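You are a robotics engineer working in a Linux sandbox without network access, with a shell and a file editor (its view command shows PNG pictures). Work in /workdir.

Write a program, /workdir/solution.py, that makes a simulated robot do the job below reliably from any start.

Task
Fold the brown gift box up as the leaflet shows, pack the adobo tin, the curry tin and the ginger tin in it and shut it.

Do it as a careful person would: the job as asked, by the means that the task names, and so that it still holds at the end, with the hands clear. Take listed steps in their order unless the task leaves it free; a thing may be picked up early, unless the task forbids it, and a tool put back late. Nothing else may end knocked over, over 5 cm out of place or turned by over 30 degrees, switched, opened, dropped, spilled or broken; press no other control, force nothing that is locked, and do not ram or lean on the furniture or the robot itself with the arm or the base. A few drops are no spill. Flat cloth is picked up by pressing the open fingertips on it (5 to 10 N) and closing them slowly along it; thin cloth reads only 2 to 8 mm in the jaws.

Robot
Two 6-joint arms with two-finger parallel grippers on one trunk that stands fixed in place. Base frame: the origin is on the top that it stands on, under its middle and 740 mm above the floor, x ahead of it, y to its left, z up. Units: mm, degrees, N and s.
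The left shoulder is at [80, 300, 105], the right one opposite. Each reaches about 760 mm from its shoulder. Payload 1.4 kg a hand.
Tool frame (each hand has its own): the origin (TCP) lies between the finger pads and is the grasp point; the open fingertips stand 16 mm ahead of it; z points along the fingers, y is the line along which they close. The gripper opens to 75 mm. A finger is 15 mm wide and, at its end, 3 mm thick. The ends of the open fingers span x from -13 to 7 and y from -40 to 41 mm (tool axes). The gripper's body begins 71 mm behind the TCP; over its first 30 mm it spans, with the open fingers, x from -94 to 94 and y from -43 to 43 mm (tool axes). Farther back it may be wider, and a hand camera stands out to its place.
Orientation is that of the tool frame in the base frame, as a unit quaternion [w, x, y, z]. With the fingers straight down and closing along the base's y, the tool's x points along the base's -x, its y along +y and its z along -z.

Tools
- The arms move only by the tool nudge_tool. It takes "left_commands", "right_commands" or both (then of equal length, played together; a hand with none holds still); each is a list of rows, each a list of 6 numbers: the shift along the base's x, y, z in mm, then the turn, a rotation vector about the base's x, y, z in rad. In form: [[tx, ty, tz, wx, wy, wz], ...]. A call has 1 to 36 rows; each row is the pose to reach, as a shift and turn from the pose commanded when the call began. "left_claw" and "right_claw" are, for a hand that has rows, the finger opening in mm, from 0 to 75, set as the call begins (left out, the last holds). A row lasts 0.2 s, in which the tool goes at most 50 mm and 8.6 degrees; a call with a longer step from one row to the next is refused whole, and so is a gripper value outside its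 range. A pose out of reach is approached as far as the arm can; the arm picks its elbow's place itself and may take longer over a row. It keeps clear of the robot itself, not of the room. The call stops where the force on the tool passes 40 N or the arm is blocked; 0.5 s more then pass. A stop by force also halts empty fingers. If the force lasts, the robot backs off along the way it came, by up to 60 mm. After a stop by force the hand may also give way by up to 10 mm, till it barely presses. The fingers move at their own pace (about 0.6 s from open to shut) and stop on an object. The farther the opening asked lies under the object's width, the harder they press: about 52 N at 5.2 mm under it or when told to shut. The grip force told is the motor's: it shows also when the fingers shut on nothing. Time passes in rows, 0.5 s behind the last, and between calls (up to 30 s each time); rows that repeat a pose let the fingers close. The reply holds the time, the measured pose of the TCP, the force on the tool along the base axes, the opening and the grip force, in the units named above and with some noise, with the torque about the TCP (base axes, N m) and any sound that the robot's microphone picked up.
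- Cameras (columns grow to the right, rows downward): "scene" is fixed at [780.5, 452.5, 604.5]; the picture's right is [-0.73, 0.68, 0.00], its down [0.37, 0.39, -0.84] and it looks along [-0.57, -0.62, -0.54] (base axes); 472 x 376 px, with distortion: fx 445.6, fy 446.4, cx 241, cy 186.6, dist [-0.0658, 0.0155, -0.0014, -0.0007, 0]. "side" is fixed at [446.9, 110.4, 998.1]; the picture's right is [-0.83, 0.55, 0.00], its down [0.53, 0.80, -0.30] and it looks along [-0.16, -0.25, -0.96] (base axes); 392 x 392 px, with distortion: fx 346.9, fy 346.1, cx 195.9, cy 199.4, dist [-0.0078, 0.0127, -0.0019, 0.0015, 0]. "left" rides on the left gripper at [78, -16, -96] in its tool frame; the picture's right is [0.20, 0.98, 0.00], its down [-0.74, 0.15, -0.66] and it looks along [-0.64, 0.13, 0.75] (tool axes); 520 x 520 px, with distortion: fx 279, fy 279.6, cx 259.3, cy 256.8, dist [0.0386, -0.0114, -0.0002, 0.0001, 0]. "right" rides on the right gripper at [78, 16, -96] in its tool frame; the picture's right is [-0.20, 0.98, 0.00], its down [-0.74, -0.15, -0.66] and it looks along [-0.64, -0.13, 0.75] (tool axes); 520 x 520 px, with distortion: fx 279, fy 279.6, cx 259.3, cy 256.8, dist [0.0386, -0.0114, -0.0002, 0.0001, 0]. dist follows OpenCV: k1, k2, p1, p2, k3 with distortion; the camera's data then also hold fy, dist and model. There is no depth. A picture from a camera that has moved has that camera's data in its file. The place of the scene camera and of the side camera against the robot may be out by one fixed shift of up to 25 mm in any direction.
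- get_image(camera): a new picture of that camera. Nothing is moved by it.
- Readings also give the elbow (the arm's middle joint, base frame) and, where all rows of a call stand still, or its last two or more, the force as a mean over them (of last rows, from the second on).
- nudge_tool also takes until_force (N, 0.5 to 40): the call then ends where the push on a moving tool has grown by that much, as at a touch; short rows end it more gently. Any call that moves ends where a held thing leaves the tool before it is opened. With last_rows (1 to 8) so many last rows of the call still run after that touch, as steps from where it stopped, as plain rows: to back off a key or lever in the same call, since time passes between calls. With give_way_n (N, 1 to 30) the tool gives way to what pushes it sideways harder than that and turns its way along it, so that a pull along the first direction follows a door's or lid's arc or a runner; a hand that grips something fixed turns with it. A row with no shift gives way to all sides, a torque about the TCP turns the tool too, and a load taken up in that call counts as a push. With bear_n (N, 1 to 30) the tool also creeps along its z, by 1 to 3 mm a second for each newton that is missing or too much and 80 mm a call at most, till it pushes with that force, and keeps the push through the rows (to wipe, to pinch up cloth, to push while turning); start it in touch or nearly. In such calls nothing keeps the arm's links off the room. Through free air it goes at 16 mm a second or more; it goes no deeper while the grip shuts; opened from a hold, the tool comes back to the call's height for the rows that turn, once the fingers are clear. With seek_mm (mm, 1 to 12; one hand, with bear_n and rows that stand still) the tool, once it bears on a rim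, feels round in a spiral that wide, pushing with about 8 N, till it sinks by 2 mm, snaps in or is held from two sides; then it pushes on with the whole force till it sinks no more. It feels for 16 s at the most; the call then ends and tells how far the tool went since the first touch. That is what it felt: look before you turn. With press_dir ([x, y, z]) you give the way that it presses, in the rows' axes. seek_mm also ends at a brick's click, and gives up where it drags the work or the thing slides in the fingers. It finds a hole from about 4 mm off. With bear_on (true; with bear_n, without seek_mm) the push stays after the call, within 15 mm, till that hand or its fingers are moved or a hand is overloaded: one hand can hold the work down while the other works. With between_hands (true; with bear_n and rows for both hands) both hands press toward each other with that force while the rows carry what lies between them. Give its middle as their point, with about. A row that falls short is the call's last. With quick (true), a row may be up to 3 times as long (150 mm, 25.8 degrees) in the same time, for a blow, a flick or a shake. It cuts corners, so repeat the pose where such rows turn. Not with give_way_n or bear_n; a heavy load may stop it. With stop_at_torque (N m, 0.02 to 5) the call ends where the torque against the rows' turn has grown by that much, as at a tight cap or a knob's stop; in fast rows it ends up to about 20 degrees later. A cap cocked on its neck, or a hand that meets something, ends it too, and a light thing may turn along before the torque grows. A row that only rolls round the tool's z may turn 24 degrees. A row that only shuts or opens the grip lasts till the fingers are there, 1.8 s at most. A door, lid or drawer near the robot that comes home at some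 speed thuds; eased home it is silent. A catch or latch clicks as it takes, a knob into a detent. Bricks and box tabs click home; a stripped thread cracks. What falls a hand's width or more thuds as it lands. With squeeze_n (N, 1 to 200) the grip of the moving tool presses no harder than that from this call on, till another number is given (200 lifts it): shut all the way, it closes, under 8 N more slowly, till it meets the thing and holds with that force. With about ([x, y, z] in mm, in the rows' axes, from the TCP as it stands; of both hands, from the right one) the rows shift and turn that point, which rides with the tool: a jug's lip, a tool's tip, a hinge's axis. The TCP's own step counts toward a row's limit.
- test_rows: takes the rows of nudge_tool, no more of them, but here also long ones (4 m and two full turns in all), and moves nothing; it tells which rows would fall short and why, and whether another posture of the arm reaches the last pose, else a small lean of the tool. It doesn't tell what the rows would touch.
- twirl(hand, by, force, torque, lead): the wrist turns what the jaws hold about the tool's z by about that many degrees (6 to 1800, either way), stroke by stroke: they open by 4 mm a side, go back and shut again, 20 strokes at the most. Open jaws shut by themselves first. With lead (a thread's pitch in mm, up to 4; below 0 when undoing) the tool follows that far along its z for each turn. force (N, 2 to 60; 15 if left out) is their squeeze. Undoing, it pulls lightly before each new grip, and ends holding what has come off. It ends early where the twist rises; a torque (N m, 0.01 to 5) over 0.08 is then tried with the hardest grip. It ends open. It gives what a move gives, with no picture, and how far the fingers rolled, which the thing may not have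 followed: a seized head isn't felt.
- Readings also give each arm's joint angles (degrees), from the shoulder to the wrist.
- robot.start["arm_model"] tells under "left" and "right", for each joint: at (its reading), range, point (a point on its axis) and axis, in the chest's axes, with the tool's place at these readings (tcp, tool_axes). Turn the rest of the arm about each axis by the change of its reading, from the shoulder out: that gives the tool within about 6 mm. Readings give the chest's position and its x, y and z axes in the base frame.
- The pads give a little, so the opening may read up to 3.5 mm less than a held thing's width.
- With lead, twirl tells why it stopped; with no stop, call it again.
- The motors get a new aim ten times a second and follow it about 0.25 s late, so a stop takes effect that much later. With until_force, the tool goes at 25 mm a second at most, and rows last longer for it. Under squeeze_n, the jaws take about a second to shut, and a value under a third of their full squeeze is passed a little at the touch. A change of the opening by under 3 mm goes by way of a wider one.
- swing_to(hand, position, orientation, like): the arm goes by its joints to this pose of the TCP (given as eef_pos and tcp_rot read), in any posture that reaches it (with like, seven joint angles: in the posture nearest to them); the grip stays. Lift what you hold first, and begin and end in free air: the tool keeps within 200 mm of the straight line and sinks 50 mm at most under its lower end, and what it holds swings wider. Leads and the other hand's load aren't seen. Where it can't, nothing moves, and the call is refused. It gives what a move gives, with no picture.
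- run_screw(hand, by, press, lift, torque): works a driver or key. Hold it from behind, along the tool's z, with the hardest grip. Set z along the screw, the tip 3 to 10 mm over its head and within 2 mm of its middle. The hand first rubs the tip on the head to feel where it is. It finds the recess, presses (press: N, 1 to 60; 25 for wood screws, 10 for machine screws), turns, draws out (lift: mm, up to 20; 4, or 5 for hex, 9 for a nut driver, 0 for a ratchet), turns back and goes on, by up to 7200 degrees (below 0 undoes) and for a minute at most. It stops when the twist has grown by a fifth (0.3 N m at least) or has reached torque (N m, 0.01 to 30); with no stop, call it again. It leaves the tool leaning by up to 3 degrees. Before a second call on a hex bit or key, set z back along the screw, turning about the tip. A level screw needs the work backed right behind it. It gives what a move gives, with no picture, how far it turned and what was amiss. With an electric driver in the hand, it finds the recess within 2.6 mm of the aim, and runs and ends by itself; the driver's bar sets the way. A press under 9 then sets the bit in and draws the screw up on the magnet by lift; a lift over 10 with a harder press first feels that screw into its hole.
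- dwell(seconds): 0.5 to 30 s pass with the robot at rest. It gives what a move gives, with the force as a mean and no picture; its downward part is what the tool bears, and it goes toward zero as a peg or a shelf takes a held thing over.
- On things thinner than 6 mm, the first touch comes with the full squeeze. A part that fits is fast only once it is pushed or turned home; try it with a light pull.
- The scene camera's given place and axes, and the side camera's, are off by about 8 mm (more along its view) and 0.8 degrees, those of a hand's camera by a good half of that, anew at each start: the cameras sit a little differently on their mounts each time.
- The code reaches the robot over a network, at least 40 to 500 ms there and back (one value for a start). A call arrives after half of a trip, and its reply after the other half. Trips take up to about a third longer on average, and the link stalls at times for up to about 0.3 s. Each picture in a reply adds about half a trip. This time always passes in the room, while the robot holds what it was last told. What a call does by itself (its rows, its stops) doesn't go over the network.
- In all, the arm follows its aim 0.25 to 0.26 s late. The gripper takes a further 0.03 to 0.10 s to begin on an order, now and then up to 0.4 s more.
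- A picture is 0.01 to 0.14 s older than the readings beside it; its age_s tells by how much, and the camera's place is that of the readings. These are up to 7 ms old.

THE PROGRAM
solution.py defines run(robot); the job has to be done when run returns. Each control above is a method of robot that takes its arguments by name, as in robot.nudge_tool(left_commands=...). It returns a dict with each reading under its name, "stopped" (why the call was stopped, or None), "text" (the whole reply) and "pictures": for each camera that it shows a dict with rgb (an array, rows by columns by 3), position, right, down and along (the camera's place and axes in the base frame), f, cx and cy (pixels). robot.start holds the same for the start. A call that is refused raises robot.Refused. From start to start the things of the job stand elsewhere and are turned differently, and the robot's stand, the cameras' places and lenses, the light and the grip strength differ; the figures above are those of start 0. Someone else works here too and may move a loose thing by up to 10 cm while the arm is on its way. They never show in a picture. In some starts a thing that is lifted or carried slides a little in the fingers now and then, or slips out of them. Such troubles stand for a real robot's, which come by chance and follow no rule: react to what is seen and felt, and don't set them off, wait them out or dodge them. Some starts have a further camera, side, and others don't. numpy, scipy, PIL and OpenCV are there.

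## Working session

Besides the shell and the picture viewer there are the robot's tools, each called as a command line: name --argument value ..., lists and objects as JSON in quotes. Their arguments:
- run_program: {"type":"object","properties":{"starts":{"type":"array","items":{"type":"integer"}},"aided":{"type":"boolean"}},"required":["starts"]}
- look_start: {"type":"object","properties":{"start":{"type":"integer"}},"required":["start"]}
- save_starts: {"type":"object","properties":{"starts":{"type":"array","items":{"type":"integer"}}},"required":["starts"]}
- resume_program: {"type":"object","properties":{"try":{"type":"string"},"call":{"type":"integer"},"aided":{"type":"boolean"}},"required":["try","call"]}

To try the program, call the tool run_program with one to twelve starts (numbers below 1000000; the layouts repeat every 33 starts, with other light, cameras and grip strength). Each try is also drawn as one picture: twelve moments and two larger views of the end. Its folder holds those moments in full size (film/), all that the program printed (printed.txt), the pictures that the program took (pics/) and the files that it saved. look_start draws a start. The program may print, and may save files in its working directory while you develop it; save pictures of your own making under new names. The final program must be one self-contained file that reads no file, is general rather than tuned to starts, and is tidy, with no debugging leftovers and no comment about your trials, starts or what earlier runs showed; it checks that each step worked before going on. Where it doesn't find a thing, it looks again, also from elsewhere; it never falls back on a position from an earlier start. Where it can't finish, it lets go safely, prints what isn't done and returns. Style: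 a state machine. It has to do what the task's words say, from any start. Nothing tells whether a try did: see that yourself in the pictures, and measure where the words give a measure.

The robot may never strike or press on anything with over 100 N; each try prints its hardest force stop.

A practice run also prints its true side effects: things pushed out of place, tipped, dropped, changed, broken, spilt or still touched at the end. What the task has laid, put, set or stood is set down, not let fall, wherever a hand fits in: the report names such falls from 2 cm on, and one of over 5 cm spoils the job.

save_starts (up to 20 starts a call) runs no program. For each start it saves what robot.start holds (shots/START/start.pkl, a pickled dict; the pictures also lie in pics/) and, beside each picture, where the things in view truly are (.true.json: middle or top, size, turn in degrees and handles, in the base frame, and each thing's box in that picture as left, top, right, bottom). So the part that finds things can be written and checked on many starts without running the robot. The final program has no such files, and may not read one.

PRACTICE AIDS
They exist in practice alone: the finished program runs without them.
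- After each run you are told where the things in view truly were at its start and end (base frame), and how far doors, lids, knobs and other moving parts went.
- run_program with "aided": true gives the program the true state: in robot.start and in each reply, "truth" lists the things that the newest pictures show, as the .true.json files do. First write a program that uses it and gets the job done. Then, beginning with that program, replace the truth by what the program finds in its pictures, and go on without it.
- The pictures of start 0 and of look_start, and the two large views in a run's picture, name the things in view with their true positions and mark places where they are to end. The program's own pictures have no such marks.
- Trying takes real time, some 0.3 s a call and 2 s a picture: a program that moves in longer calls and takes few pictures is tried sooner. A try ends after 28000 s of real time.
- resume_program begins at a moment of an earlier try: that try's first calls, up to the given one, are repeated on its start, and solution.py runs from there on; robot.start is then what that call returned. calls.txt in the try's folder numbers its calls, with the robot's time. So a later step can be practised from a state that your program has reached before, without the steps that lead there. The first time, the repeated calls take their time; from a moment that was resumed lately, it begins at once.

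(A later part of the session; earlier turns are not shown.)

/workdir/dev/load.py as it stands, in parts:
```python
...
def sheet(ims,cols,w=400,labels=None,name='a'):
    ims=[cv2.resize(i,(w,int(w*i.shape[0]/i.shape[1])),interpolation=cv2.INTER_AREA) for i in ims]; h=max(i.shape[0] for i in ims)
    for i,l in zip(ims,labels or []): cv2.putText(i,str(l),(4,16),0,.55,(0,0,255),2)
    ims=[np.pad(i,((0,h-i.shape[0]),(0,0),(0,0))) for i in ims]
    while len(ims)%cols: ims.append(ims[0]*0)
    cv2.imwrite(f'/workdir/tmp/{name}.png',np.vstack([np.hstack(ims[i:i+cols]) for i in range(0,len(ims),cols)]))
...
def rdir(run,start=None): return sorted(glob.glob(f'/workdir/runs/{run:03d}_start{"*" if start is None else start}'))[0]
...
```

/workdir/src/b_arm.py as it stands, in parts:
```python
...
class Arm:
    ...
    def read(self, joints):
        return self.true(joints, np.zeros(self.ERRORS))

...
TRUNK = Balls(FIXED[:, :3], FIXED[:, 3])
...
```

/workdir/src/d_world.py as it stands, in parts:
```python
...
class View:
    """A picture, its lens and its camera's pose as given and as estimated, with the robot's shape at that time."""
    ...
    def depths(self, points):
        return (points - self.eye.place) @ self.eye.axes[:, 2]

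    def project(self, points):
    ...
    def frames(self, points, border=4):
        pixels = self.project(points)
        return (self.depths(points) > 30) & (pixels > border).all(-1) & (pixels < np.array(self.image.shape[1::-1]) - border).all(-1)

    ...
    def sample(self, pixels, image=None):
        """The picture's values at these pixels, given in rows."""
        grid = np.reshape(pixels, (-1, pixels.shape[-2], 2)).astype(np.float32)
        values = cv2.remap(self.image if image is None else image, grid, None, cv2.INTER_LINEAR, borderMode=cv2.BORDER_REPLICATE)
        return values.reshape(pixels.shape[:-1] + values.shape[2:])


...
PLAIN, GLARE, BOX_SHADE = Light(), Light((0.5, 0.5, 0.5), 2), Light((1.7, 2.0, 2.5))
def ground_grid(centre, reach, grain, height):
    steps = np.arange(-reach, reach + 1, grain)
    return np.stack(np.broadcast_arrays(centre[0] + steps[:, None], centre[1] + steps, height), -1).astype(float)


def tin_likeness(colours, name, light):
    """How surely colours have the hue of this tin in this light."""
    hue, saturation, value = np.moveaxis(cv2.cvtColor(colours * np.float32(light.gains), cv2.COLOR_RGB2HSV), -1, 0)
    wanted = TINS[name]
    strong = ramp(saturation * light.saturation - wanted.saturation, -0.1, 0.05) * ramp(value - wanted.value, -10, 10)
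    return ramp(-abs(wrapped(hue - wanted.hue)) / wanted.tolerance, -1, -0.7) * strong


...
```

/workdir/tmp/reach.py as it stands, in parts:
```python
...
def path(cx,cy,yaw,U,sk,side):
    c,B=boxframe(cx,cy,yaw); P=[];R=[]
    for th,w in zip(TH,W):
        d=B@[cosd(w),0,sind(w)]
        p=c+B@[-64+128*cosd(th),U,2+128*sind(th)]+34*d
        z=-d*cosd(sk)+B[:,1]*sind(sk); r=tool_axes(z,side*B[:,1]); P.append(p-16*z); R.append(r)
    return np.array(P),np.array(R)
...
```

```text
truly, at the end (base frame, mm): brown gift box middle [344.0, -128.0, 2.0], turned -95.0 degrees; white tin board middle [263.0, 179.0, 4.0], turned -124.0 degrees; brown gift box right wall top middle [336.0, -228.0, 66.0], turned to 91.0 degrees (shut 90.0, open 0.0); brown gift box right outer wall middle [336.0, -231.0, 34.0], turned to 89.6 degrees (shut 90.0, open 0.0); brown gift box right front ear middle [298.0, -224.0, 35.0], turned to 89.5 degrees (shut 90.0, open 0.0); brown gift box right inner wall middle [337.0, -224.0, 34.0], turned to 88.4 degrees (shut 90.0, open 0.0); brown gift box right lid wing middle [341.0, -220.0, 40.0], turned to 89.1 degrees (shut 90.0, open 0.0); brown gift box lid middle [348.0, -128.0, 64.0], turned to 94.1 degrees (shut 90.0, open 0.0); brown gift box tuck flap middle [285.0, -123.0, 33.0], turned to 85.0 degrees (shut 90.0, open 0.0); brown gift box front wall middle [277.0, -122.0, 34.0], turned to 84.7 degrees (shut 90.0, open 0.0); brown gift box back wall middle [409.0, -133.0, 34.0], turned to 88.0 degrees (shut 90.0, open 0.0); brown gift box left wall top middle [352.0, -28.0, 67.0], turned to 90.7 degrees (shut 90.0, open 0.0); brown gift box left front ear middle [314.0, -25.0, 35.0], turned to 89.5 degrees (shut 90.0, open 0.0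); brown gift box left outer wall middle [352.0, -24.0, 34.0], turned to 89.6 degrees (shut 90.0, open 0.0); brown gift box left inner wall middle [352.0, -32.0, 34.0], turned to 88.7 degrees (shut 90.0, open 0.0); brown gift box left lid wing middle [355.0, -36.0, 40.0], turned to 89.1 degrees (shut 90.0, open 0.0)
truly, parts that move: brown gift box front wall turns from 90 (shut) to 0 (open) degrees: 0 at the start, -4.1 to 94.6 on the way, 84.7 at the end; brown gift box left front ear turns from 90 (shut) to 0 (open) degrees: -0 at the start, -0 to 152.9 on the way, 89.5 at the end; brown gift box left outer wall turns from 90 (shut) to 0 (open) degrees: 0 at the start, -0.9 to 90.4 on the way, 89.6 at the end; brown gift box left wall top turns from 90 (shut) to 0 (open) degrees: 0 at the start, 0 to 98.1 on the way, 90.7 at the end; brown gift box right front ear turns from 90 (shut) to 0 (open) degrees: -0 at the start, -0 to 150.1 on the way, 89.5 at the end; brown gift box left inner wall turns from 90 (shut) to 0 (open) degrees: 0 at the start, 0 to 111.4 on the way, 88.7 at the end; brown gift box back wall turns from 90 (shut) to 0 (open) degrees: -0 at the start, -1 to 92.1 on the way, 88 at the end; brown gift box right outer wall turns from 90 (shut) to 0 (open) degrees: 0 at the start, -0.1 to 90.5 on the way, 89.6 at the end

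start 106: the program ran to its end; ended at 944 s after 430 calls; force stops 0; side effects: none; picture: runs/102_start106/film.png
truly, at the start (base frame, mm): brown gift box middle [250.0, -202.0, 2.0], turned 107.0 degrees; adobo tin middle [255.0, 99.0, 17.0], turned 80.0 degrees; brown gift box inside top [246.0, -203.0, 3.0], turned 107.0 degrees; curry tin middle [167.0, 100.0, 17.0], turned 89.0 degrees; ginger tin middle [79.0, 101.0, 17.0], turned 98.0 degrees; brown gift box left front ear middle [380.0, -296.0, 2.0], turned to -0.0 degrees (shut 90.0, open 0.0); brown gift box left outer wall middle [291.0, -332.0, 2.0], turned to 0.0 degrees (shut 90.0, open 0.0); brown gift box left wall top middle [302.0, -366.0, 2.0], turned to 0.0 degrees (shut 90.0, open 0.0); brown gift box front wall middle [342.0, -173.0, 2.0], turned to 0.0 degrees (shut 90.0, open 0.0); brown gift box left inner wall middle [312.0, -400.0, 2.0], turned to 0.0 degrees (shut 90.0, open 0.0); brown gift box left back ear middle [198.0, -353.0, 2.0], turned to 0.0 degrees (shut 90.0, open 0.0); brown gift box back wall middle [158.0, -231.0, 2.0], turned to -0.0 degrees (shut 90.0, open 0.0); brown gift box right front ear middle [302.0, -51.0, 2.0], turned to -0.0 degrees (shut 90.0, open 0.0); brown gift box right outer wall middle [209.0, -72.0, 2.0], turned to 0.0 degrees (shut 90.0, open 0.0); white tin board middle [167.0, 100.0, 4.0], turned 89.0 degrees; brown gift box left lid wing middle [101.0, -371.0, 2.0], turned to 0.0 degrees (shut 90.0, open 0.0)
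truly, at the end (base frame, mm): brown gift box middle [334.0, -115.0, 2.0], turned -93.0 degrees; brown gift box right wall top middle [328.0, -215.0, 66.0], turned to 91.6 degrees (shut 90.0, open 0.0); brown gift box right outer wall middle [328.0, -218.0, 34.0], turned to 89.5 degrees (shut 90.0, open 0.0); brown gift box right front ear middle [290.0, -212.0, 35.0], turned to 89.5 degrees (shut 90.0, open 0.0); brown gift box right inner wall middle [329.0, -211.0, 34.0], turned to 87.8 degrees (shut 90.0, open 0.0); brown gift box right lid wing middle [334.0, -207.0, 40.0], turned to 89.1 degrees (shut 90.0, open 0.0); white tin board middle [169.0, 93.0, 4.0], turned 90.0 degrees; brown gift box lid middle [339.0, -115.0, 64.0], turned to 95.1 degrees (shut 90.0, open 0.0); brown gift box left wall top middle [341.0, -15.0, 67.0], turned to 90.3 degrees (shut 90.0, open 0.0); brown gift box left front ear middle [302.0, -12.0, 35.0], turned to 89.5 degrees (shut 90.0, open 0.0); brown gift box left outer wall middle [341.0, -11.0, 34.0], turned to 89.5 degrees (shut 90.0, open 0.0); brown gift box tuck flap middle [275.0, -111.0, 33.0], turned to 84.0 degrees (shut 90.0, open 0.0); brown gift box front wall middle [268.0, -111.0, 34.0], turned to 84.8 degrees (shut 90.0, open 0.0); brown gift box left lid wing middle [345.0, -23.0, 40.0], turned to 89.1 degrees (shut 90.0, open 0.0); brown gift box back wall middle [400.0, -119.0, 34.0], turned to 87.0 degrees (shut 90.0, open 0.0)
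truly, parts that move: brown gift box left front ear turns from 90 (shut) to 0 (open) degrees: -0 at the start, -0 to 153 on the way, 89.5 at the end; brown gift box left outer wall turns from 90 (shut) to 0 (open) degrees: 0 at the start, -0.1 to 90.4 on the way, 89.5 at the end; brown gift box left wall top turns from 90 (shut) to 0 (open) degrees: 0 at the start, 0 to 99.3 on the way, 90.3 at the end; brown gift box front wall turns from 90 (shut) to 0 (open) degrees: 0 at the start, -4.4 to 94.6 on the way, 84.8 at the end; brown gift box left inner wall turns from 90 (shut) to 0 (open) degrees: 0 at the start, 0 to 107.9 on the way, 89.1 at the end; brown gift box left back ear turns from 90 (shut) to 0 (open) degrees: 0 at the start, -28 to 157.7 on the way, 89.6 at the end; brown gift box back wall turns from 90 (shut) to 0 (open) degrees: -0 at the start, -0.9 to 92.1 on the way, 87 at the end; brown gift box right front ear turns from 90 (shut) to 0 (open) degrees: -0 at the start, -0 to 153.1 on the way, 89.5 at the end

start 107: the program ran to its end; ended at 1016 s after 461 calls; force stops 1, the hardest at 40 N; side effects: none; picture: runs/102_start107/film.png
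truly, at the start (base frame, mm): brown gift box middle [268.0, -195.0, 2.0], turned 106.0 degrees; adobo tin middle [137.0, 166.0, 17.0], turned -103.0 degrees; brown gift box inside top [264.0, -197.0, 3.0], turned 106.0 degrees; curry tin middle [225.0, 160.0, 17.0], turned -94.0 degrees; ginger tin middle [313.0, 154.0, 17.0], turned -85.0 degrees; brown gift box left front ear middle [396.0, -292.0, 2.0], turned to -0.0 degrees (shut 90.0, open 0.0); brown gift box left outer wall middle [307.0, -326.0, 2.0], turned to 0.0 degrees (shut 90.0, open 0.0); brown gift box left wall top middle [317.0, -360.0, 2.0], turned to 0.0 degrees (shut 90.0, open 0.0); brown gift box left inner wall middle [327.0, -394.0, 2.0], turned to 0.0 degrees (shut 90.0, open 0.0); brown gift box front wall middle [361.0, -168.0, 2.0], turned to 0.0 degrees (shut 90.0, open 0.0); brown gift box left back ear middle [213.0, -346.0, 2.0], turned to 0.0 degrees (shut 90.0, open 0.0); white tin board middle [225.0, 160.0, 4.0], turned -94.0 degrees; brown gift box back wall middle [176.0, -223.0, 2.0], turned to -0.0 degrees (shut 90.0, open 0.0); brown gift box right front ear middle [323.0, -45.0, 2.0], turned to -0.0 degrees (shut 90.0, open 0.0); brown gift box right outer wall middle [230.0, -65.0, 2.0], turned to 0.0 degrees (shut 90.0, open 0.0); brown gift box left lid wing middle [117.0, -362.0, 2.0], turned to 0.0 degrees (shut 90.0, open 0.0)
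truly, at the end (base frame, mm): brown gift box middle [349.0, -111.0, 2.0], turned -88.0 degrees; white tin board middle [225.0, 160.0, 4.0], turned -94.0 degrees; brown gift box right wall top middle [352.0, -211.0, 67.0], turned to 90.2 degrees (shut 90.0, open 0.0); brown gift box right front ear middle [313.0, -212.0, 35.0], turned to 89.5 degrees (shut 90.0, open 0.0); brown gift box right outer wall middle [352.0, -215.0, 34.0], turned to 89.5 degrees (shut 90.0, open 0.0); brown gift box right inner wall middle [352.0, -208.0, 35.0], turned to 89.2 degrees (shut 90.0, open 0.0); brown gift box right lid wing middle [356.0, -203.0, 40.0], turned to 89.1 degrees (shut 90.0, open 0.0); brown gift box left wall top middle [346.0, -11.0, 67.0], turned to 89.9 degrees (shut 90.0, open 0.0); brown gift box left outer wall middle [346.0, -8.0, 34.0], turned to 89.5 degrees (shut 90.0, open 0.0); brown gift box left front ear middle [308.0, -12.0, 35.0], turned to 89.5 degrees (shut 90.0, open 0.0); brown gift box left inner wall middle [346.0, -15.0, 35.0], turned to 89.5 degrees (shut 90.0, open 0.0); brown gift box left lid wing middle [351.0, -19.0, 40.0], turned to 89.1 degrees (shut 90.0, open 0.0); brown gift box front wall middle [282.0, -113.0, 34.0], turned to 84.6 degrees (shut 90.0, open 0.0); brown gift box lid middle [353.0, -111.0, 64.0], turned to 94.6 degrees (shut 90.0, open 0.0); brown gift box tuck flap middle [290.0, -113.0, 33.0], turned to 84.5 degrees (shut 90.0, open 0.0); brown gift box back wall middle [414.0, -109.0, 34.0], turned to 87.5 degrees (shut 90.0, open 0.0)
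truly, parts that move: brown gift box left front ear turns from 90 (shut) to 0 (open) degrees: -0 at the start, -0 to 156.8 on the way, 89.5 at the end; brown gift box left outer wall turns from 90 (shut) to 0 (open) degrees: 0 at the start, -1.5 to 90.4 on the way, 89.5 at the end; brown gift box left wall top turns from 90 (shut) to 0 (open) degrees: 0 at the start, 0 to 98.1 on the way, 89.9 at the end; brown gift box left inner wall turns from 90 (shut) to 0 (open) degrees: 0 at the start, 0 to 112.6 on the way, 89.5 at the end; brown gift box front wall turns from 90 (shut) to 0 (open) degrees: 0 at the start, -4.5 to 94 on the way, 84.6 at the end; brown gift box left back ear turns from 90 (shut) to 0 (open) degrees: 0 at the start, -34.8 to 154.1 on the way, 89.6 at the end; brown gift box back wall turns from 90 (shut) to 0 (open) degrees: -0 at the start, -1 to 92.3 on the way, 87.5 at the end; brown gift box right front ear turns from 90 (shut) to 0 (open) degrees: -0 at the start, -0 to 148.7 on the way, 89.5 at the end
turn_round: stopped in row 2 (right hand): the force on the tool passed its limit at 40 N (the readings are from after the stop); the commanded pose is now the measured one
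press_lid: the crease 'lid' stands at only 84 degrees

start 108: the program ran to its end; ended at 1077 s after 456 calls; force stops 0; side effects: none; picture: runs/102_start108/film.png
truly, at the start (base frame, mm): brown gift box middle [244.0, 203.0, 2.0], turned 123.0 degrees; adobo tin middle [150.0, 591.0, 17.0], turned -149.0 degrees; brown gift box inside top [241.0, 201.0, 3.0], turned 123.0 degrees; curry tin middle [207.0, 524.0, 17.0], turned -140.0 degrees; ginger tin middle [264.0, 457.0, 17.0], turned -131.0 degrees; brown gift box front wall middle [325.0, 256.0, 2.0], turned to 0.0 degrees (shut 90.0, open 0.0); brown gift box left front ear middle [394.0, 148.0, 2.0], turned to -0.0 degrees (shut 90.0, open 0.0); brown gift box right front ear middle [253.0, 363.0, 2.0], turned to -0.0 degrees (shut 90.0, open 0.0); brown gift box left outer wall middle [318.0, 89.0, 2.0], turned to 0.0 degrees (shut 90.0, open 0.0); brown gift box right outer wall middle [170.0, 317.0, 2.0], turned to 0.0 degrees (shut 90.0, open 0.0); brown gift box left wall top middle [338.0, 59.0, 2.0], turned to 0.0 degrees (shut 90.0, open 0.0); brown gift box right wall top middle [150.0, 347.0, 2.0], turned to 0.0 degrees (shut 90.0, open 0.0); brown gift box left inner wall middle [357.0, 30.0, 2.0], turned to 0.0 degrees (shut 90.0, open 0.0); brown gift box back wall middle [163.0, 150.0, 2.0], turned to -0.0 degrees (shut 90.0, open 0.0); brown gift box right inner wall middle [131.0, 377.0, 2.0], turned to 0.0 degrees (shut 90.0, open 0.0); white tin board middle [207.0, 524.0, 4.0], turned -140.0 degrees
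truly, at the end (base frame, mm): brown gift box middle [337.0, 110.0, 2.0], turned -87.0 degrees; white tin board middle [207.0, 524.0, 4.0], turned -140.0 degrees; brown gift box left wall top middle [332.0, 210.0, 66.0], turned to 92.0 degrees (shut 90.0, open 0.0); brown gift box left front ear middle [293.0, 208.0, 35.0], turned to 89.5 degrees (shut 90.0, open 0.0); brown gift box left outer wall middle [331.0, 213.0, 34.0], turned to 89.6 degrees (shut 90.0, open 0.0); brown gift box left inner wall middle [332.0, 206.0, 34.0], turned to 87.4 degrees (shut 90.0, open 0.0); brown gift box right wall top middle [342.0, 10.0, 66.0], turned to 92.0 degrees (shut 90.0, open 0.0); brown gift box right front ear middle [304.0, 8.0, 35.0], turned to 89.5 degrees (shut 90.0, open 0.0); brown gift box right outer wall middle [342.0, 7.0, 34.0], turned to 89.6 degrees (shut 90.0, open 0.0); brown gift box right inner wall middle [342.0, 14.0, 34.0], turned to 87.4 degrees (shut 90.0, open 0.0); brown gift box right lid wing middle [346.0, 18.0, 40.0], turned to 89.1 degrees (shut 90.0, open 0.0); brown gift box lid middle [341.0, 110.0, 64.0], turned to 94.7 degrees (shut 90.0, open 0.0); brown gift box front wall middle [270.0, 106.0, 34.0], turned to 84.9 degrees (shut 90.0, open 0.0); brown gift box back wall middle [402.0, 113.0, 34.0], turned to 87.4 degrees (shut 90.0, open 0.0)
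truly, parts that move: brown gift box front wall turns from 90 (shut) to 0 (open) degrees: 0 at the start, -4.2 to 93.2 on the way, 84.9 at the end; brown gift box left front ear turns from 90 (shut) to 0 (open) degrees: -0 at the start, -0 to 150 on the way, 89.5 at the end; brown gift box right front ear turns from 90 (shut) to 0 (open) degrees: -0 at the start, -0 to 152.7 on the way, 89.5 at the end; brown gift box left outer wall turns from 90 (shut) to 0 (open) degrees: 0 at the start, -0.5 to 90.8 on the way, 89.6 at the end; brown gift box right outer wall turns from 90 (shut) to 0 (open) degrees: 0 at the start, -0.5 to 90.4 on the way, 89.6 at the end; brown gift box left wall top turns from 90 (shut) to 0 (open) degrees: 0 at the start, 0 to 95 on the way, 92 at the end; brown gift box right wall top turns from 90 (shut) to 0 (open) degrees: 0 at the start, 0 to 98.4 on the way, 92 at the end; brown gift box left inner wall turns from 90 (shut) to 0 (open) degrees: 0 at the start, 0 to 111 on the way, 87.4 at the end
press_lid: the crease 'lid' stands at only 77 degrees

start 109: the program ran to its end; ended at 1222 s after 527 calls; force stops 1, the hardest at 40 N; side effects: none; picture: runs/102_start109/film.png
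truly, at the start (base frame, mm): brown gift box middle [271.0, -209.0, 2.0], turned 76.0 degrees; adobo tin middle [252.0, 312.0, 17.0], turned 176.0 degrees; brown gift box inside top [268.0, -208.0, 3.0], turned 76.0 degrees; curry tin middle [259.0, 224.0, 17.0], turned -175.0 degrees; ginger tin middle [266.0, 137.0, 17.0], turned -166.0 degrees; brown gift box front wall middle [365.0, -232.0, 2.0], turned to 0.0 degrees (shut 90.0, open 0.0); brown gift box left front ear middle [333.0, -356.0, 2.0], turned to -0.0 degrees (shut 90.0, open 0.0); white tin board middle [259.0, 224.0, 4.0], turned -175.0 degrees; brown gift box left outer wall middle [239.0, -341.0, 2.0], turned to 0.0 degrees (shut 90.0, open 0.0); brown gift box left wall top middle [230.0, -375.0, 2.0], turned to 0.0 degrees (shut 90.0, open 0.0); brown gift box right front ear middle [395.0, -107.0, 2.0], turned to -0.0 degrees (shut 90.0, open 0.0); brown gift box left inner wall middle [221.0, -410.0, 2.0], turned to 0.0 degrees (shut 90.0, open 0.0); brown gift box right outer wall middle [304.0, -77.0, 2.0], turned to 0.0 degrees (shut 90.0, open 0.0); brown gift box back wall middle [178.0, -185.0, 2.0], turned to -0.0 degrees (shut 90.0, open 0.0); brown gift box left back ear middle [148.0, -310.0, 2.0], turned to 0.0 degrees (shut 90.0, open 0.0); brown gift box right wall top middle [313.0, -42.0, 2.0], turned to 0.0 degrees (shut 90.0, open 0.0)
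truly, at the end (base frame, mm): white tin board middle [259.0, 224.0, 4.0], turned -175.0 degrees; brown gift box right wall top middle [356.0, -208.0, 66.0], turned to 91.9 degrees (shut 90.0, open 0.0); brown gift box right outer wall middle [355.0, -212.0, 34.0], turned to 89.6 degrees (shut 90.0, open 0.0); brown gift box right inner wall middle [357.0, -205.0, 34.0], turned to 87.5 degrees (shut 90.0, open 0.0); brown gift box right front ear middle [320.0, -197.0, 35.0], turned to 89.5 degrees (shut 90.0, open 0.0); brown gift box left front ear middle [381.0, -6.0, 35.0], turned to 89.5 degrees (shut 90.0, open 0.0); brown gift box lid middle [389.0, -114.0, 64.0], turned to 92.8 degrees (shut 90.0, open 0.0); brown gift box left wall top middle [417.0, -18.0, 66.0], turned to 91.8 degrees (shut 90.0, open 0.0); brown gift box left outer wall middle [418.0, -14.0, 34.0], turned to 89.6 degrees (shut 90.0, open 0.0); brown gift box back wall middle [448.0, -133.0, 34.0], turned to 89.3 degrees (shut 90.0, open 0.0); brown gift box left inner wall middle [416.0, -21.0, 34.0], turned to 87.6 degrees (shut 90.0, open 0.0); brown gift box tuck flap middle [329.0, -94.0, 33.0], turned to 86.5 degrees (shut 90.0, open 0.0); brown gift box left lid wing middle [417.0, -26.0, 40.0], turned to 89.1 degrees (shut 90.0, open 0.0); brown gift box front wall middle [323.0, -93.0, 34.0], turned to 84.9 degrees (shut 90.0, open 0.0)
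truly, parts that move: brown gift box front wall turns from 90 (shut) to 0 (open) degrees: 0 at the start, -4 to 92.8 on the way, 84.9 at the end; brown gift box left front ear turns from 90 (shut) to 0 (open) degrees: -0 at the start, -0 to 154.5 on the way, 89.5 at the end; brown gift box left outer wall turns from 90 (shut) to 0 (open) degrees: 0 at the start, -0.6 to 90.4 on the way, 89.6 at the end; brown gift box left wall top turns from 90 (shut) to 0 (open) degrees: 0 at the start, 0 to 98.5 on the way, 91.8 at the end; brown gift box right front ear turns from 90 (shut) to 0 (open) degrees: -0 at the start, -0 to 152 on the way, 89.5 at the end; brown gift box left inner wall turns from 90 (shut) to 0 (open) degrees: 0 at the start, 0 to 109.7 on the way, 87.6 at the end; brown gift box right outer wall turns from 90 (shut) to 0 (open) degrees: 0 at the start, -0.1 to 90.5 on the way, 89.6 at the end; brown gift box back wall turns from 90 (shut) to 0 (open) degrees: -0 at the start, -0.9 to 96.6 on the way, 89.3 at the end
turn_round: stopped in row 3 (right hand): the force on the tool passed its limit at 40 N (the readings are from after the stop); the commanded pose is now the measured one
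tuck: the box has come along with the fingers
tuck: the crease 'flap' stands at only 64 degrees

start 110: the program ran to its end; ended at 948 s after 432 calls; force stops 0; side effects: none; picture: runs/102_start110/film.png
truly, at the start (base frame, mm): brown gift box middle [300.0, -229.0, 2.0], turned 102.0 degrees; adobo tin middle [159.0, 82.0, 17.0], turned -77.0 degrees; brown gift box inside top [296.0, -230.0, 3.0], turned 102.0 degrees; curry tin middle [240.0, 115.0, 17.0], turned -68.0 degrees; ginger tin middle [322.0, 149.0, 17.0], turned -59.0 degrees; brown gift box left front ear middle [419.0, -336.0, 2.0], turned to -0.0 degrees (shut 90.0, open 0.0); brown gift box front wall middle [394.0, -210.0, 2.0], turned to 0.0 degrees (shut 90.0, open 0.0); brown gift box left outer wall middle [327.0, -362.0, 2.0], turned to 0.0 degrees (shut 90.0, open 0.0); brown gift box left wall top middle [334.0, -398.0, 2.0], turned to 0.0 degrees (shut 90.0, open 0.0); brown gift box left inner wall middle [341.0, -432.0, 2.0], turned to 0.0 degrees (shut 90.0, open 0.0); brown gift box left back ear middle [232.0, -374.0, 2.0], turned to 0.0 degrees (shut 90.0, open 0.0); brown gift box back wall middle [205.0, -249.0, 2.0], turned to -0.0 degrees (shut 90.0, open 0.0); brown gift box right front ear middle [367.0, -84.0, 2.0], turned to -0.0 degrees (shut 90.0, open 0.0); white tin board middle [240.0, 115.0, 4.0], turned -68.0 degrees; brown gift box right outer wall middle [273.0, -96.0, 2.0], turned to 0.0 degrees (shut 90.0, open 0.0); brown gift box right wall top middle [265.0, -61.0, 2.0], turned to 0.0 degrees (shut 90.0, open 0.0)
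truly, at the end (base frame, mm): brown gift box middle [350.0, -138.0, 2.0], turned -96.0 degrees; brown gift box right wall top middle [341.0, -237.0, 67.0], turned to 90.8 degrees (shut 90.0, open 0.0); brown gift box right outer wall middle [340.0, -241.0, 34.0], turned to 89.5 degrees (shut 90.0, open 0.0); brown gift box right front ear middle [303.0, -234.0, 35.0], turned to 89.5 degrees (shut 90.0, open 0.0); white tin board middle [235.0, 116.0, 4.0], turned -69.0 degrees; brown gift box right inner wall middle [341.0, -234.0, 34.0], turned to 88.6 degrees (shut 90.0, open 0.0); brown gift box right lid wing middle [345.0, -230.0, 40.0], turned to 89.1 degrees (shut 90.0, open 0.0); brown gift box lid middle [354.0, -138.0, 64.0], turned to 94.3 degrees (shut 90.0, open 0.0); brown gift box tuck flap middle [291.0, -132.0, 33.0], turned to 84.8 degrees (shut 90.0, open 0.0); brown gift box front wall middle [284.0, -131.0, 34.0], turned to 84.7 degrees (shut 90.0, open 0.0); brown gift box back wall middle [415.0, -144.0, 34.0], turned to 87.8 degrees (shut 90.0, open 0.0); brown gift box left front ear middle [322.0, -34.0, 35.0], turned to 89.5 degrees (shut 90.0, open 0.0); brown gift box left wall top middle [360.0, -38.0, 67.0], turned to 90.6 degrees (shut 90.0, open 0.0); brown gift box left outer wall middle [360.0, -35.0, 34.0], turned to 89.5 degrees (shut 90.0, open 0.0); brown gift box left inner wall middle [360.0, -42.0, 34.0], turned to 88.7 degrees (shut 90.0, open 0.0); brown gift box left lid wing middle [363.0, -46.0, 40.0], turned to 89.1 degrees (shut 90.0, open 0.0)
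truly, parts that move: brown gift box left front ear turns from 90 (shut) to 0 (open) degrees: -0 at the start, -0 to 154.1 on the way, 89.5 at the end; brown gift box front wall turns from 90 (shut) to 0 (open) degrees: 0 at the start, -3.2 to 94.7 on the way, 84.7 at the end; brown gift box left outer wall turns from 90 (shut) to 0 (open) degrees: 0 at the start, 0 to 90.4 on the way, 89.5 at the end; brown gift box left wall top turns from 90 (shut) to 0 (open) degrees: 0 at the start, 0 to 99.2 on the way, 90.6 at the end; brown gift box left inner wall turns from 90 (shut) to 0 (open) degrees: 0 at the start, 0 to 105.5 on the way, 88.7 at the end; brown gift box left back ear turns from 90 (shut) to 0 (open) degrees: 0 at the start, -29.7 to 157 on the way, 89.6 at the end; brown gift box back wall turns from 90 (shut) to 0 (open) degrees: -0 at the start, -0.9 to 92.1 on the way, 87.8 at the end; brown gift box right front ear turns from 90 (shut) to 0 (open) degrees: -0 at the start, -0 to 153.6 on the way, 89.5 at the end

start 111: the program ran to its end; ended at 952 s after 421 calls; force stops 0; side effects: none; picture: runs/102_start111/film.png
truly, at the start (base frame, mm): brown gift box middle [339.0, 216.0, 2.0], turned 98.0 degrees; adobo tin middle [7.0, 468.0, 17.0], turned -94.0 degrees; brown gift box inside top [335.0, 215.0, 3.0], turned 98.0 degrees; curry tin middle [95.0, 475.0, 17.0], turned -85.0 degrees; ginger tin middle [183.0, 483.0, 17.0], turned -76.0 degrees; brown gift box right front ear middle [415.0, 356.0, 2.0], turned to -0.0 degrees (shut 90.0, open 0.0); brown gift box front wall middle [434.0, 229.0, 2.0], turned to 0.0 degrees (shut 90.0, open 0.0); brown gift box right outer wall middle [320.0, 350.0, 2.0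], turned to 0.0 degrees (shut 90.0, open 0.0); brown gift box right wall top middle [315.0, 386.0, 2.0], turned to 0.0 degrees (shut 90.0, open 0.0); brown gift box right inner wall middle [310.0, 421.0, 2.0], turned to 0.0 degrees (shut 90.0, open 0.0); brown gift box right back ear middle [226.0, 330.0, 2.0], turned to 0.0 degrees (shut 90.0, open 0.0); brown gift box back wall middle [243.0, 202.0, 2.0], turned to -0.0 degrees (shut 90.0, open 0.0); brown gift box left front ear middle [451.0, 102.0, 2.0], turned to -0.0 degrees (shut 90.0, open 0.0); brown gift box left outer wall middle [358.0, 81.0, 2.0], turned to 0.0 degrees (shut 90.0, open 0.0); brown gift box left wall top middle [363.0, 45.0, 2.0], turned to 0.0 degrees (shut 90.0, open 0.0); brown gift box left back ear middle [263.0, 75.0, 2.0], turned to 0.0 degrees (shut 90.0, open 0.0)
truly, at the end (base frame, mm): brown gift box middle [391.0, 76.0, 2.0], turned -95.0 degrees; white tin board middle [94.0, 476.0, 4.0], turned -85.0 degrees; brown gift box left front ear middle [361.0, 179.0, 35.0], turned to 89.5 degrees (shut 90.0, open 0.0); brown gift box left wall top middle [399.0, 176.0, 66.0], turned to 91.3 degrees (shut 90.0, open 0.0); brown gift box right wall top middle [382.0, -24.0, 67.0], turned to 89.8 degrees (shut 90.0, open 0.0); brown gift box right front ear middle [344.0, -21.0, 35.0], turned to 89.5 degrees (shut 90.0, open 0.0); brown gift box left outer wall middle [400.0, 179.0, 34.0], turned to 89.6 degrees (shut 90.0, open 0.0); brown gift box right outer wall middle [382.0, -27.0, 34.0], turned to 89.6 degrees (shut 90.0, open 0.0); brown gift box left inner wall middle [399.0, 172.0, 34.0], turned to 88.1 degrees (shut 90.0, open 0.0); brown gift box right inner wall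 middle [383.0, -20.0, 35.0], turned to 89.5 degrees (shut 90.0, open 0.0); brown gift box left lid wing middle [401.0, 168.0, 40.0], turned to 89.1 degrees (shut 90.0, open 0.0); brown gift box front wall middle [324.0, 82.0, 34.0], turned to 84.7 degrees (shut 90.0, open 0.0); brown gift box tuck flap middle [331.0, 81.0, 33.0], turned to 86.4 degrees (shut 90.0, open 0.0); brown gift box lid middle [393.0, 76.0, 64.0], turned to 92.9 degrees (shut 90.0, open 0.0); brown gift box back wall middle [455.0, 71.0, 34.0], turned to 89.2 degrees (shut 90.0, open 0.0)
truly, parts that move: brown gift box right front ear turns from 90 (shut) to 0 (open) degrees: -0 at the start, -0 to 153.9 on the way, 89.5 at the end; brown gift box front wall turns from 90 (shut) to 0 (open) degrees: 0 at the start, -4.4 to 93.6 on the way, 84.7 at the end; brown gift box right outer wall turns from 90 (shut) to 0 (open) degrees: 0 at the start, -1.2 to 90.4 on the way, 89.6 at the end; brown gift box right wall top turns from 90 (shut) to 0 (open) degrees: 0 at the start, 0 to 98.1 on the way, 89.8 at the end; brown gift box right inner wall turns from 90 (shut) to 0 (open) degrees: 0 at the start, 0 to 110.1 on the way, 89.5 at the end; brown gift box right back ear turns from 90 (shut) to 0 (open) degrees: 0 at the start, -32.6 to 156.9 on the way, 89.6 at the end; brown gift box back wall turns from 90 (shut) to 0 (open) degrees: -0 at the start, -0.9 to 149.1 on the way, 89.2 at the end; brown gift box left front ear turns from 90 (shut) to 0 (open) degrees: -0 at the start, -0 to 151.8 on the way, 89.5 at the end
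```

```bash
cd /workdir && cmp solution.py bak/clean_0150.py && echo same; ls runs/102_start100 runs/102_start100/film; cat runs/102_start109/printed.txt; python3 - <<'EOF'
from PIL import Image
import glob
print(Image.open(sorted(glob.glob('/workdir/runs/102_start100/film/*'))[0]).size)
import collections
for s in range(100,112):
    f=sorted(glob.glob(f'/workdir/runs/102_start{s}/pics/*.png')); print(s,len(f),collections.Counter(x.split('_')[-1][:-4] for x in f))
EOF
```

```text
same
runs/102_start100:
calls.txt
film
film.png
pics
printed.txt
solution.py

runs/102_start100/film:
00_0s.png
01_79s.png
02_117s.png
03_200s.png
04_382s.png
05_467s.png
06_609s.png
07_660s.png
08_748s.png
09_854s.png
10_890s.png
11_932s.png
turn_round: stopped in row 3 (right hand): the force on the tool passed its limit at 40 N (the readings are from after the stop); the commanded pose is now the measured one
tuck: the box has come along with the fingers
tuck: the crease 'flap' stands at only 64 degrees
(640, 400)
100 143 Counter({'left': 40, 'scene': 38, 'side': 38, 'right': 27})
101 145 Counter({'left': 42, 'scene': 38, 'side': 38, 'right': 27})
102 143 Counter({'left': 40, 'scene': 38, 'side': 38, 'right': 27})
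103 151 Counter({'left': 45, 'scene': 40, 'side': 40, 'right': 26})
104 143 Counter({'left': 39, 'scene': 38, 'side': 38, 'right': 28})
105 146 Counter({'left': 41, 'scene': 38, 'side': 38, 'right': 29})
106 143 Counter({'left': 40, 'scene': 38, 'side': 38, 'right': 27})
107 163 Counter({'left': 44, 'scene': 43, 'side': 43, 'right': 33})
108 154 Counter({'scene': 41, 'side': 41, 'left': 37, 'right': 35})
109 174 Counter({'left': 50, 'scene': 47, 'side': 47, 'right': 30})
110 144 Counter({'left': 40, 'scene': 38, 'side': 38, 'right': 28})
111 143 Counter({'scene': 38, 'side': 38, 'left': 35, 'right': 32})
```

```bash
cd /workdir && cat > tmp/fin.py <<'EOF'
"""fin.py run start... : for each try the picture that shows most tins in the box late on, and the last scene picture"""
exec(open('dev/load.py').read())
import json,glob
run=int(sys.argv[1]); ims=[];labs=[]
def load(f):
    p=json.load(open(f[:-4]+'.json')); p['rgb']=cv2.imread(f)[...,::-1].copy(); return p
def crop(p,c,mm):
    v=View('side',p,None,TRUNK); px=v.project(c); r=int(mm*p['f']/v.depths(c))
    im=np.pad(p['rgb'][...,::-1],((400,400),(400,400),(0,0)))[int(px[1])+400-r:int(px[1])+400+r,int(px[0])+400-r:int(px[0])+400+r]
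    return cv2.resize(im,(300,300),interpolation=cv2.INTER_CUBIC)
for a in sys.argv[2:]:
    s,x,y=map(int,a.split(',')); d=rdir(run,s); c=np.array([x,y,10.])
    fs=sorted(glob.glob(d+'/pics/*.png'),key=lambda f:int(os.path.basename(f).split('_')[0]))
    best=None
    for f in [f for f in fs if f.endswith(('side.png','left.png','right.png'))][-45:]:
        p=load(f); v=View('side',p,None,TRUNK)
        if v.depths(c)<100 or not v.frames(c[None],40)[0]: continue
        g=ground_grid(c,130,3,15); col=v.sample(v.project(g)); fr=v.frames(g)
        sc=min((tin_likeness(col,n,BOX_SHADE)*fr).sum() for n in ('adobo tin','ginger tin'))
        if best is None or sc>best[0]: best=(sc,p,f)
    ims.append(np.clip(255*(crop(best[1],c,150)/255.)**0.65,0,255).astype(np.uint8)); labs.append(f'{s} '+os.path.basename(best[2])[:-4])
    ims.append(crop(load([f for f in fs if f.endswith('scene.png')][-1]),c+[0,0,30],150)); labs.append(f'{s} end')
sheet(ims,6,240,labs)
EOF
python3 tmp/fin.py 102 100,359,-127 101,340,-114 102,331,-138 103,343,-105 104,377,106 105,344,-128 106,334,-115 107,349,-111 108,337,110 109,385,-113 110,350,-138 111,391,76
```

```text
(no output)
```

View /workdir/tmp/a.png

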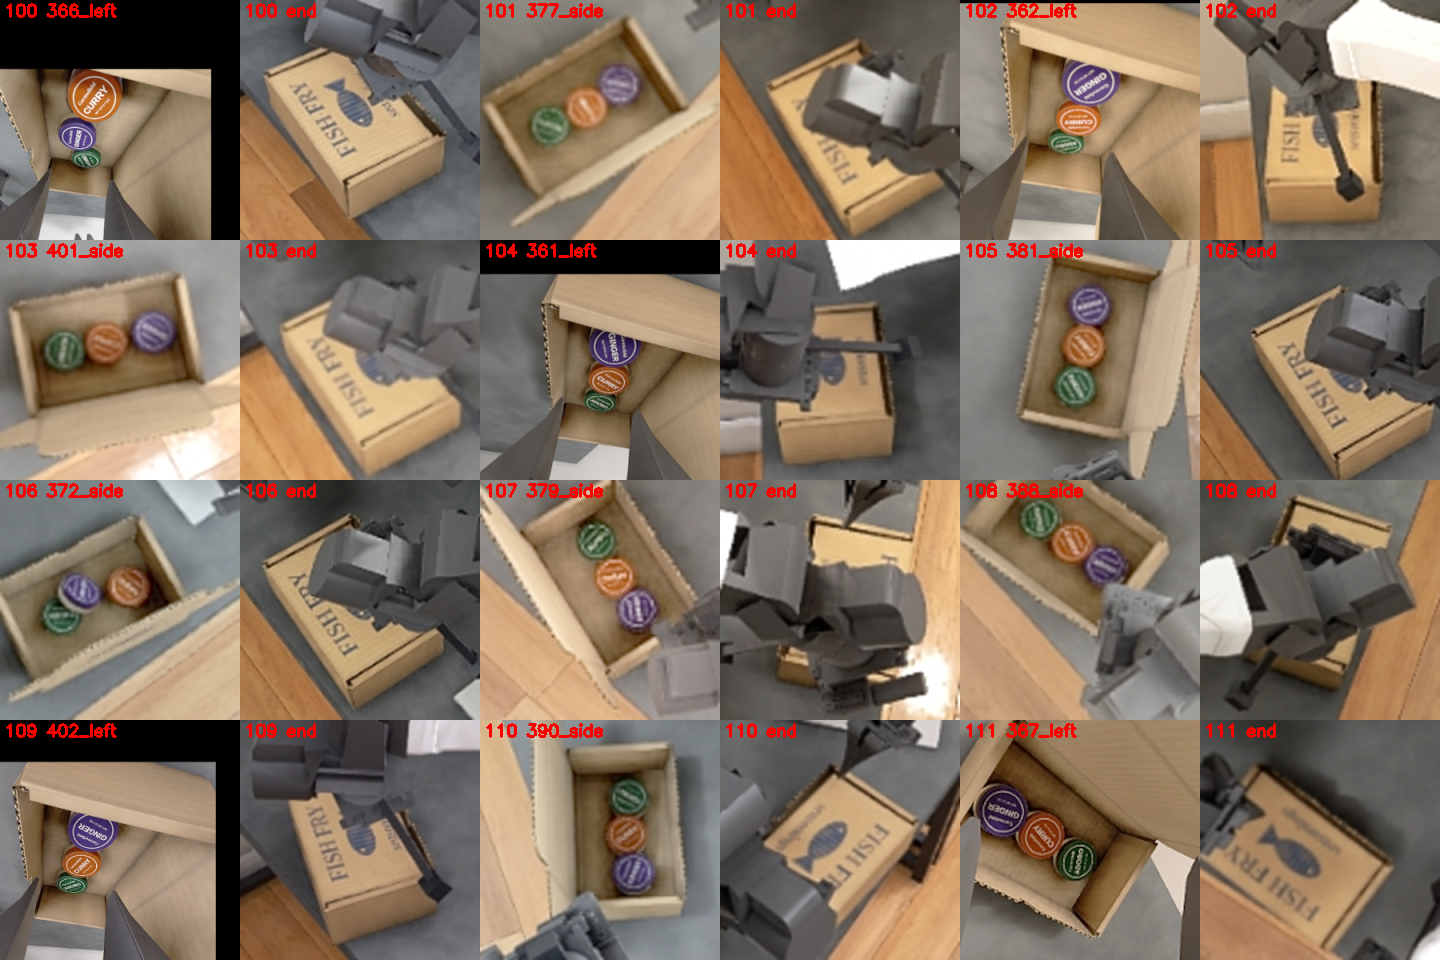

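```bash
cd /workdir && cat > tmp/fp.py <<'EOF'
"""fp.py run start x y from to [cams]: crops of the pictures of an unaided try"""
exec(open('dev/load.py').read())
import json,glob
run,s,x,y,a,b=map(int,sys.argv[1:7]); cams=tuple(c+'.png' for c in (sys.argv[7:] or ['side','left','right'])); d=rdir(run,s); c=np.array([x,y,10.]); ims=[];labs=[]
for f in sorted(glob.glob(d+'/pics/*.png'),key=lambda f:int(os.path.basename(f).split('_')[0])):
    n=int(os.path.basename(f).split('_')[0])
    if not(a<=n<=b and f.endswith(cams)): continue
    p=json.load(open(f[:-4]+'.json')); p['rgb']=cv2.imread(f)[...,::-1].copy(); im=p['rgb'][...,::-1]
    if f.endswith(('side.png','scene.png')):
        v=View('side',p,None,TRUNK); px=v.project(c); r=int(170*p['f']/v.depths(c))
        im=np.pad(im,((400,400),(400,400),(0,0)))[int(px[1])+400-r:int(px[1])+400+r,int(px[0])+400-r:int(px[0])+400+r]
    ims.append(np.clip(255*(cv2.resize(im,(300,300),interpolation=cv2.INTER_CUBIC)/255.)**0.7,0,255).astype(np.uint8)); labs.append(os.path.basename(f)[:-4])
sheet(ims,6,250,labs)
EOF
python3 tmp/fp.py 102 106 334 -115 312 385 side left; sed -n '/def free_spot/,/def reach_tin/p' src/h_job.py
```

```text
    def free_spot(self):
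        """The farthest of the tins' usual spots in the box that is free, else the freest place."""
        spots = np.vstack([TIN_SPOTS, [(f, u) for f in (-3, 12, 22) for u in range(-60, 49, 9)]])
        taken = np.array([(0, 999), *self.packed.values()])
        distances = norm(spots[:, None] + (0, TIN_SLIDE) - taken).min(1)
        return spots[np.minimum(distances, 53).argmax()]

    def note_tin(self, name, place):
        self.tins.pop(name, None)
        if self.is_inside(place):
            self.packed[name] = self.frame(self.packer).inside(place)[:2]
        else:
            self.tins[name] = place

    def reach_tin(self, name, place):
```

View /workdir/tmp/a.png

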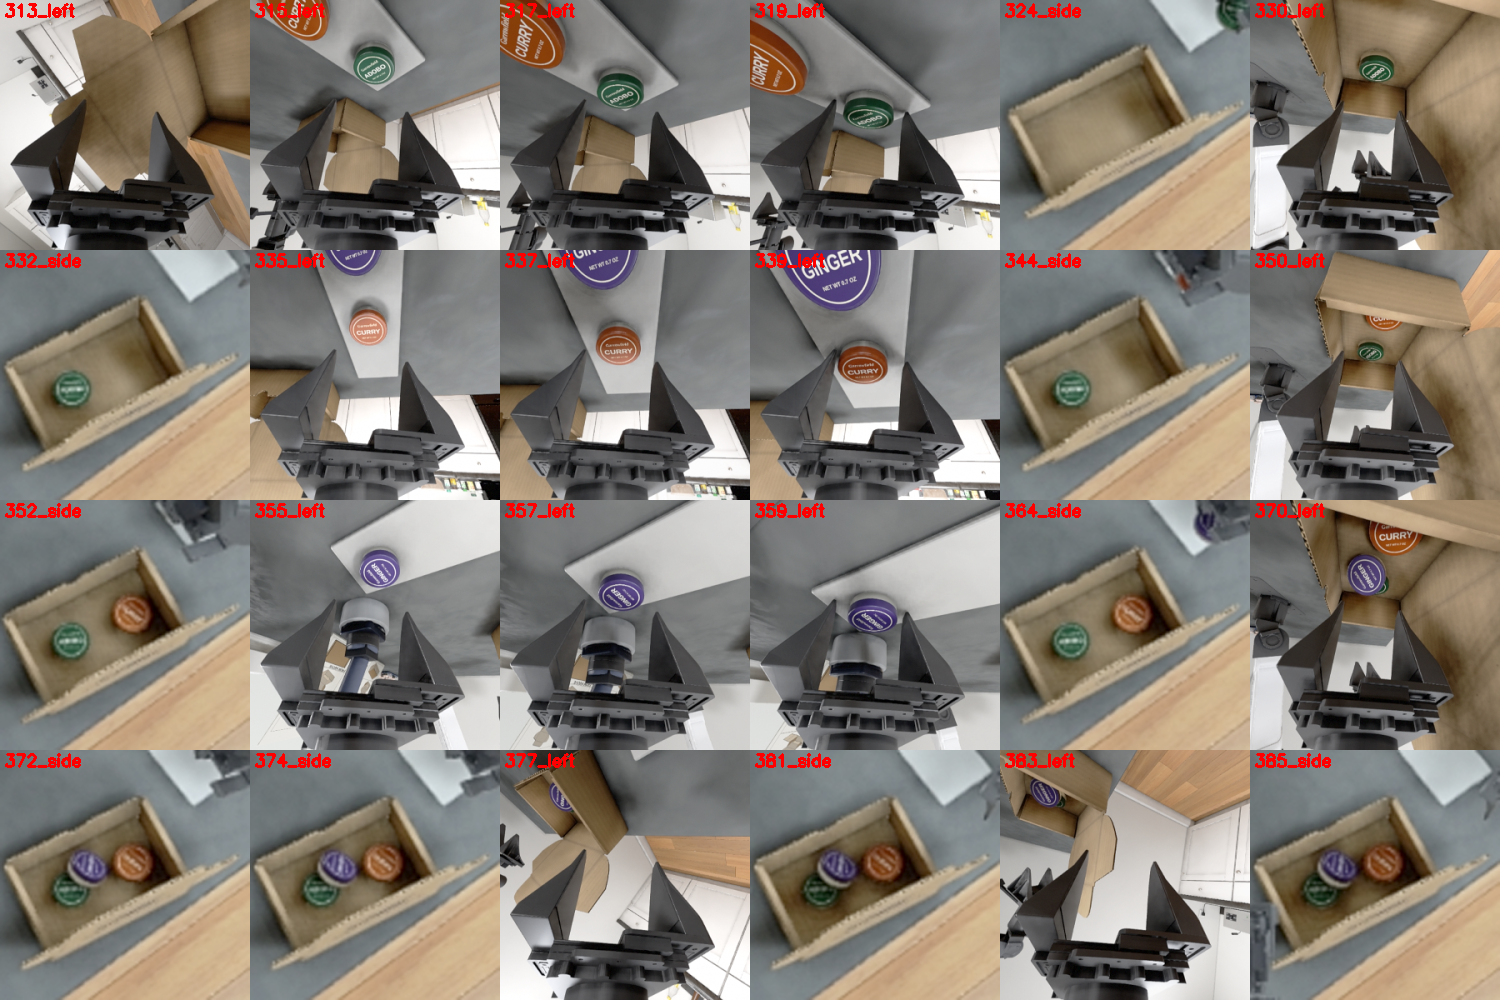

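```bash
cd /workdir && for f in runs/09[6-9]_*/notes.txt; do echo -n "$(echo $f | cut -c6-17) "; grep -h " tin at " $f | sed 's/ true.*//; s/ tin at//; s/  */ /g; s/12\.\]/]/; s/\.//g' | tr '\n' ' '; echo; done | grep adobo; python3 tmp/fp.py 102 100 359 -127 312 372 side left; grep -n "TIN_SLIDE\|free_spot\|put_tin\|TIN_SPOTS" src/*.py | cut -c1-150
```

```text
096_start33/  adobo [ 8 -53 ]  curry [12 0 ]  ginger [ 9 41 ] 
096_start34/  adobo [ 4 -53 ]  curry [ 1 -3 ]  ginger [ 2 38 ] 
096_start36/  adobo [ 5 -51 ]  curry [ 3 -4 ]  ginger [ 4 44 ] 
096_start39/  adobo [ 7 -48 ]  curry [ 5 7 ]  ginger [ 4 42 ] 
096_start45/  adobo [ 2 -48 ]  curry [ 1 3 ]  ginger [ 3 39 ] 
096_start46/  adobo [ 5 -46 ]  curry [ 3 2 ]  ginger [ 7 41 ] 
096_start47/  adobo [ -4 -62 ]  curry [-3 1 ]  ginger [-3 38 ] 
096_start50/  adobo [ 3 -46 ]  curry [ 3 -1 ]  ginger [ 3 42 ] 
096_start53/  adobo [ 1 -42 ]  curry [-2 43 ]  ginger [15 -7 ] 
096_start55/  adobo [ 4 -44 ]  curry [-0 1 ]  ginger [-0 39 ] 
096_start63/  adobo [ 4 -52 ]  curry [ 5 4 ]  ginger [ 7 45 ] 
098_start74/  adobo [ 1 -57 ]  curry [ 5 1 ]  ginger [-1 42 ] 
098_start76/  adobo [ 7 -53 ]  curry [ 7 5 ]  ginger [ 6 42 ] 
098_start77/  adobo [ 2 -54 ]  curry [ 7 2 ]  ginger [ 9 42 ] 
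098_start84/  adobo [ -2 -45 ]  curry [-0 7 ]  ginger [ 2 42 ] 
098_start85/  adobo [ 11 -32 ]  curry [10 38 ]  ginger [-10 -28 ] 
098_start87/  adobo [ 5 -41 ]  curry [10 41 ]  ginger [-9 -5 ] 
098_start91/  adobo [ 4 -55 ]  curry [ 3 2 ]  ginger [ 3 40 ] 
098_start92/  adobo [ 9 -54 ]  curry [ 4 -2 ]  ginger [ 5 41 ] 
099_start35/  adobo [ 5 -53 ]  curry [-0 -1 ]  ginger [ 3 42 ] 
099_start37/  adobo [ 4 -52 ]  curry [ 2 -4 ]  ginger [ 4 41 ] 
099_start38/  adobo [ -2 -57 ]  curry [ 0 2 ]  ginger [ 0 36 ] 
099_start40/  adobo [ -1 -56 ]  curry [ 0 -1 ]  ginger [ 2 38 ] 
099_start42/  adobo [ 1 -47 ]  curry [ 2 -1 ]  ginger [ 2 38 ] 
099_start48/  adobo [ 2 -58 ]  curry [ 2 0 ]  ginger [ 6 38 ] 
099_start49/  adobo [ 4 -56 ]  curry [ 2 -3 ]  ginger [ 5 36 ] 
099_start56/  adobo [ 3 -60 ]  curry [ 6 -0 ]  ginger [ 3 41 ] 
099_start59/  adobo [ 3 -57 ]  curry [ 4 -3 ]  ginger [ 6 40 ] 
099_start60/  adobo [ 11 -56 ]  curry [10 5 ]  ginger [ 7 40 ] 
099_start65/  adobo [ 1 -48 ]  curry [ 1 3 ]  ginger [-1 41 ] 
src/f_aims.py:181:TIN_SPOTS = np.array([(3, -60), (3, -8), (3, 43)], float)
src/f_aims.py:182:TIN_SLIDE = 17
src/f_aims.py:190:def put_tin(f, u, tilt=0):
src/f_aims.py:194:    def at(z, more=0, ahead=0, short=TIN_SLIDE, push=0):
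src/h_job.py:69:        needs = [Need(self.far, [SIDE_GRIP]), Need(self.packer, [aim for spot in TIN_SPOTS for aim in put_tin(*spot)[::2]])]
src/h_job.py:421:        planner, lean, choices = self.planner(self.packer, board=False), tin_lean(self.free_spot()[1]), []
src/h_job.py:435:    def free_spot(self):
src/h_job.py:437:        spots = np.vstack([TIN_SPOTS, [(f, u) for f in (-3, 12, 22) for u in range(-60, 49, 9)]])
src/h_job.py:439:        distances = norm(spots[:, None] + (0, TIN_SLIDE) - taken).min(1)
src/h_job.py:489:        hand, name, spot = self.packer, self.load, self.free_spot()
src/h_job.py:490:        way = put_tin(*spot, self.tilt)
src/h_job.py:496:            self.packed[name] = spot + (0, TIN_SLIDE)
```

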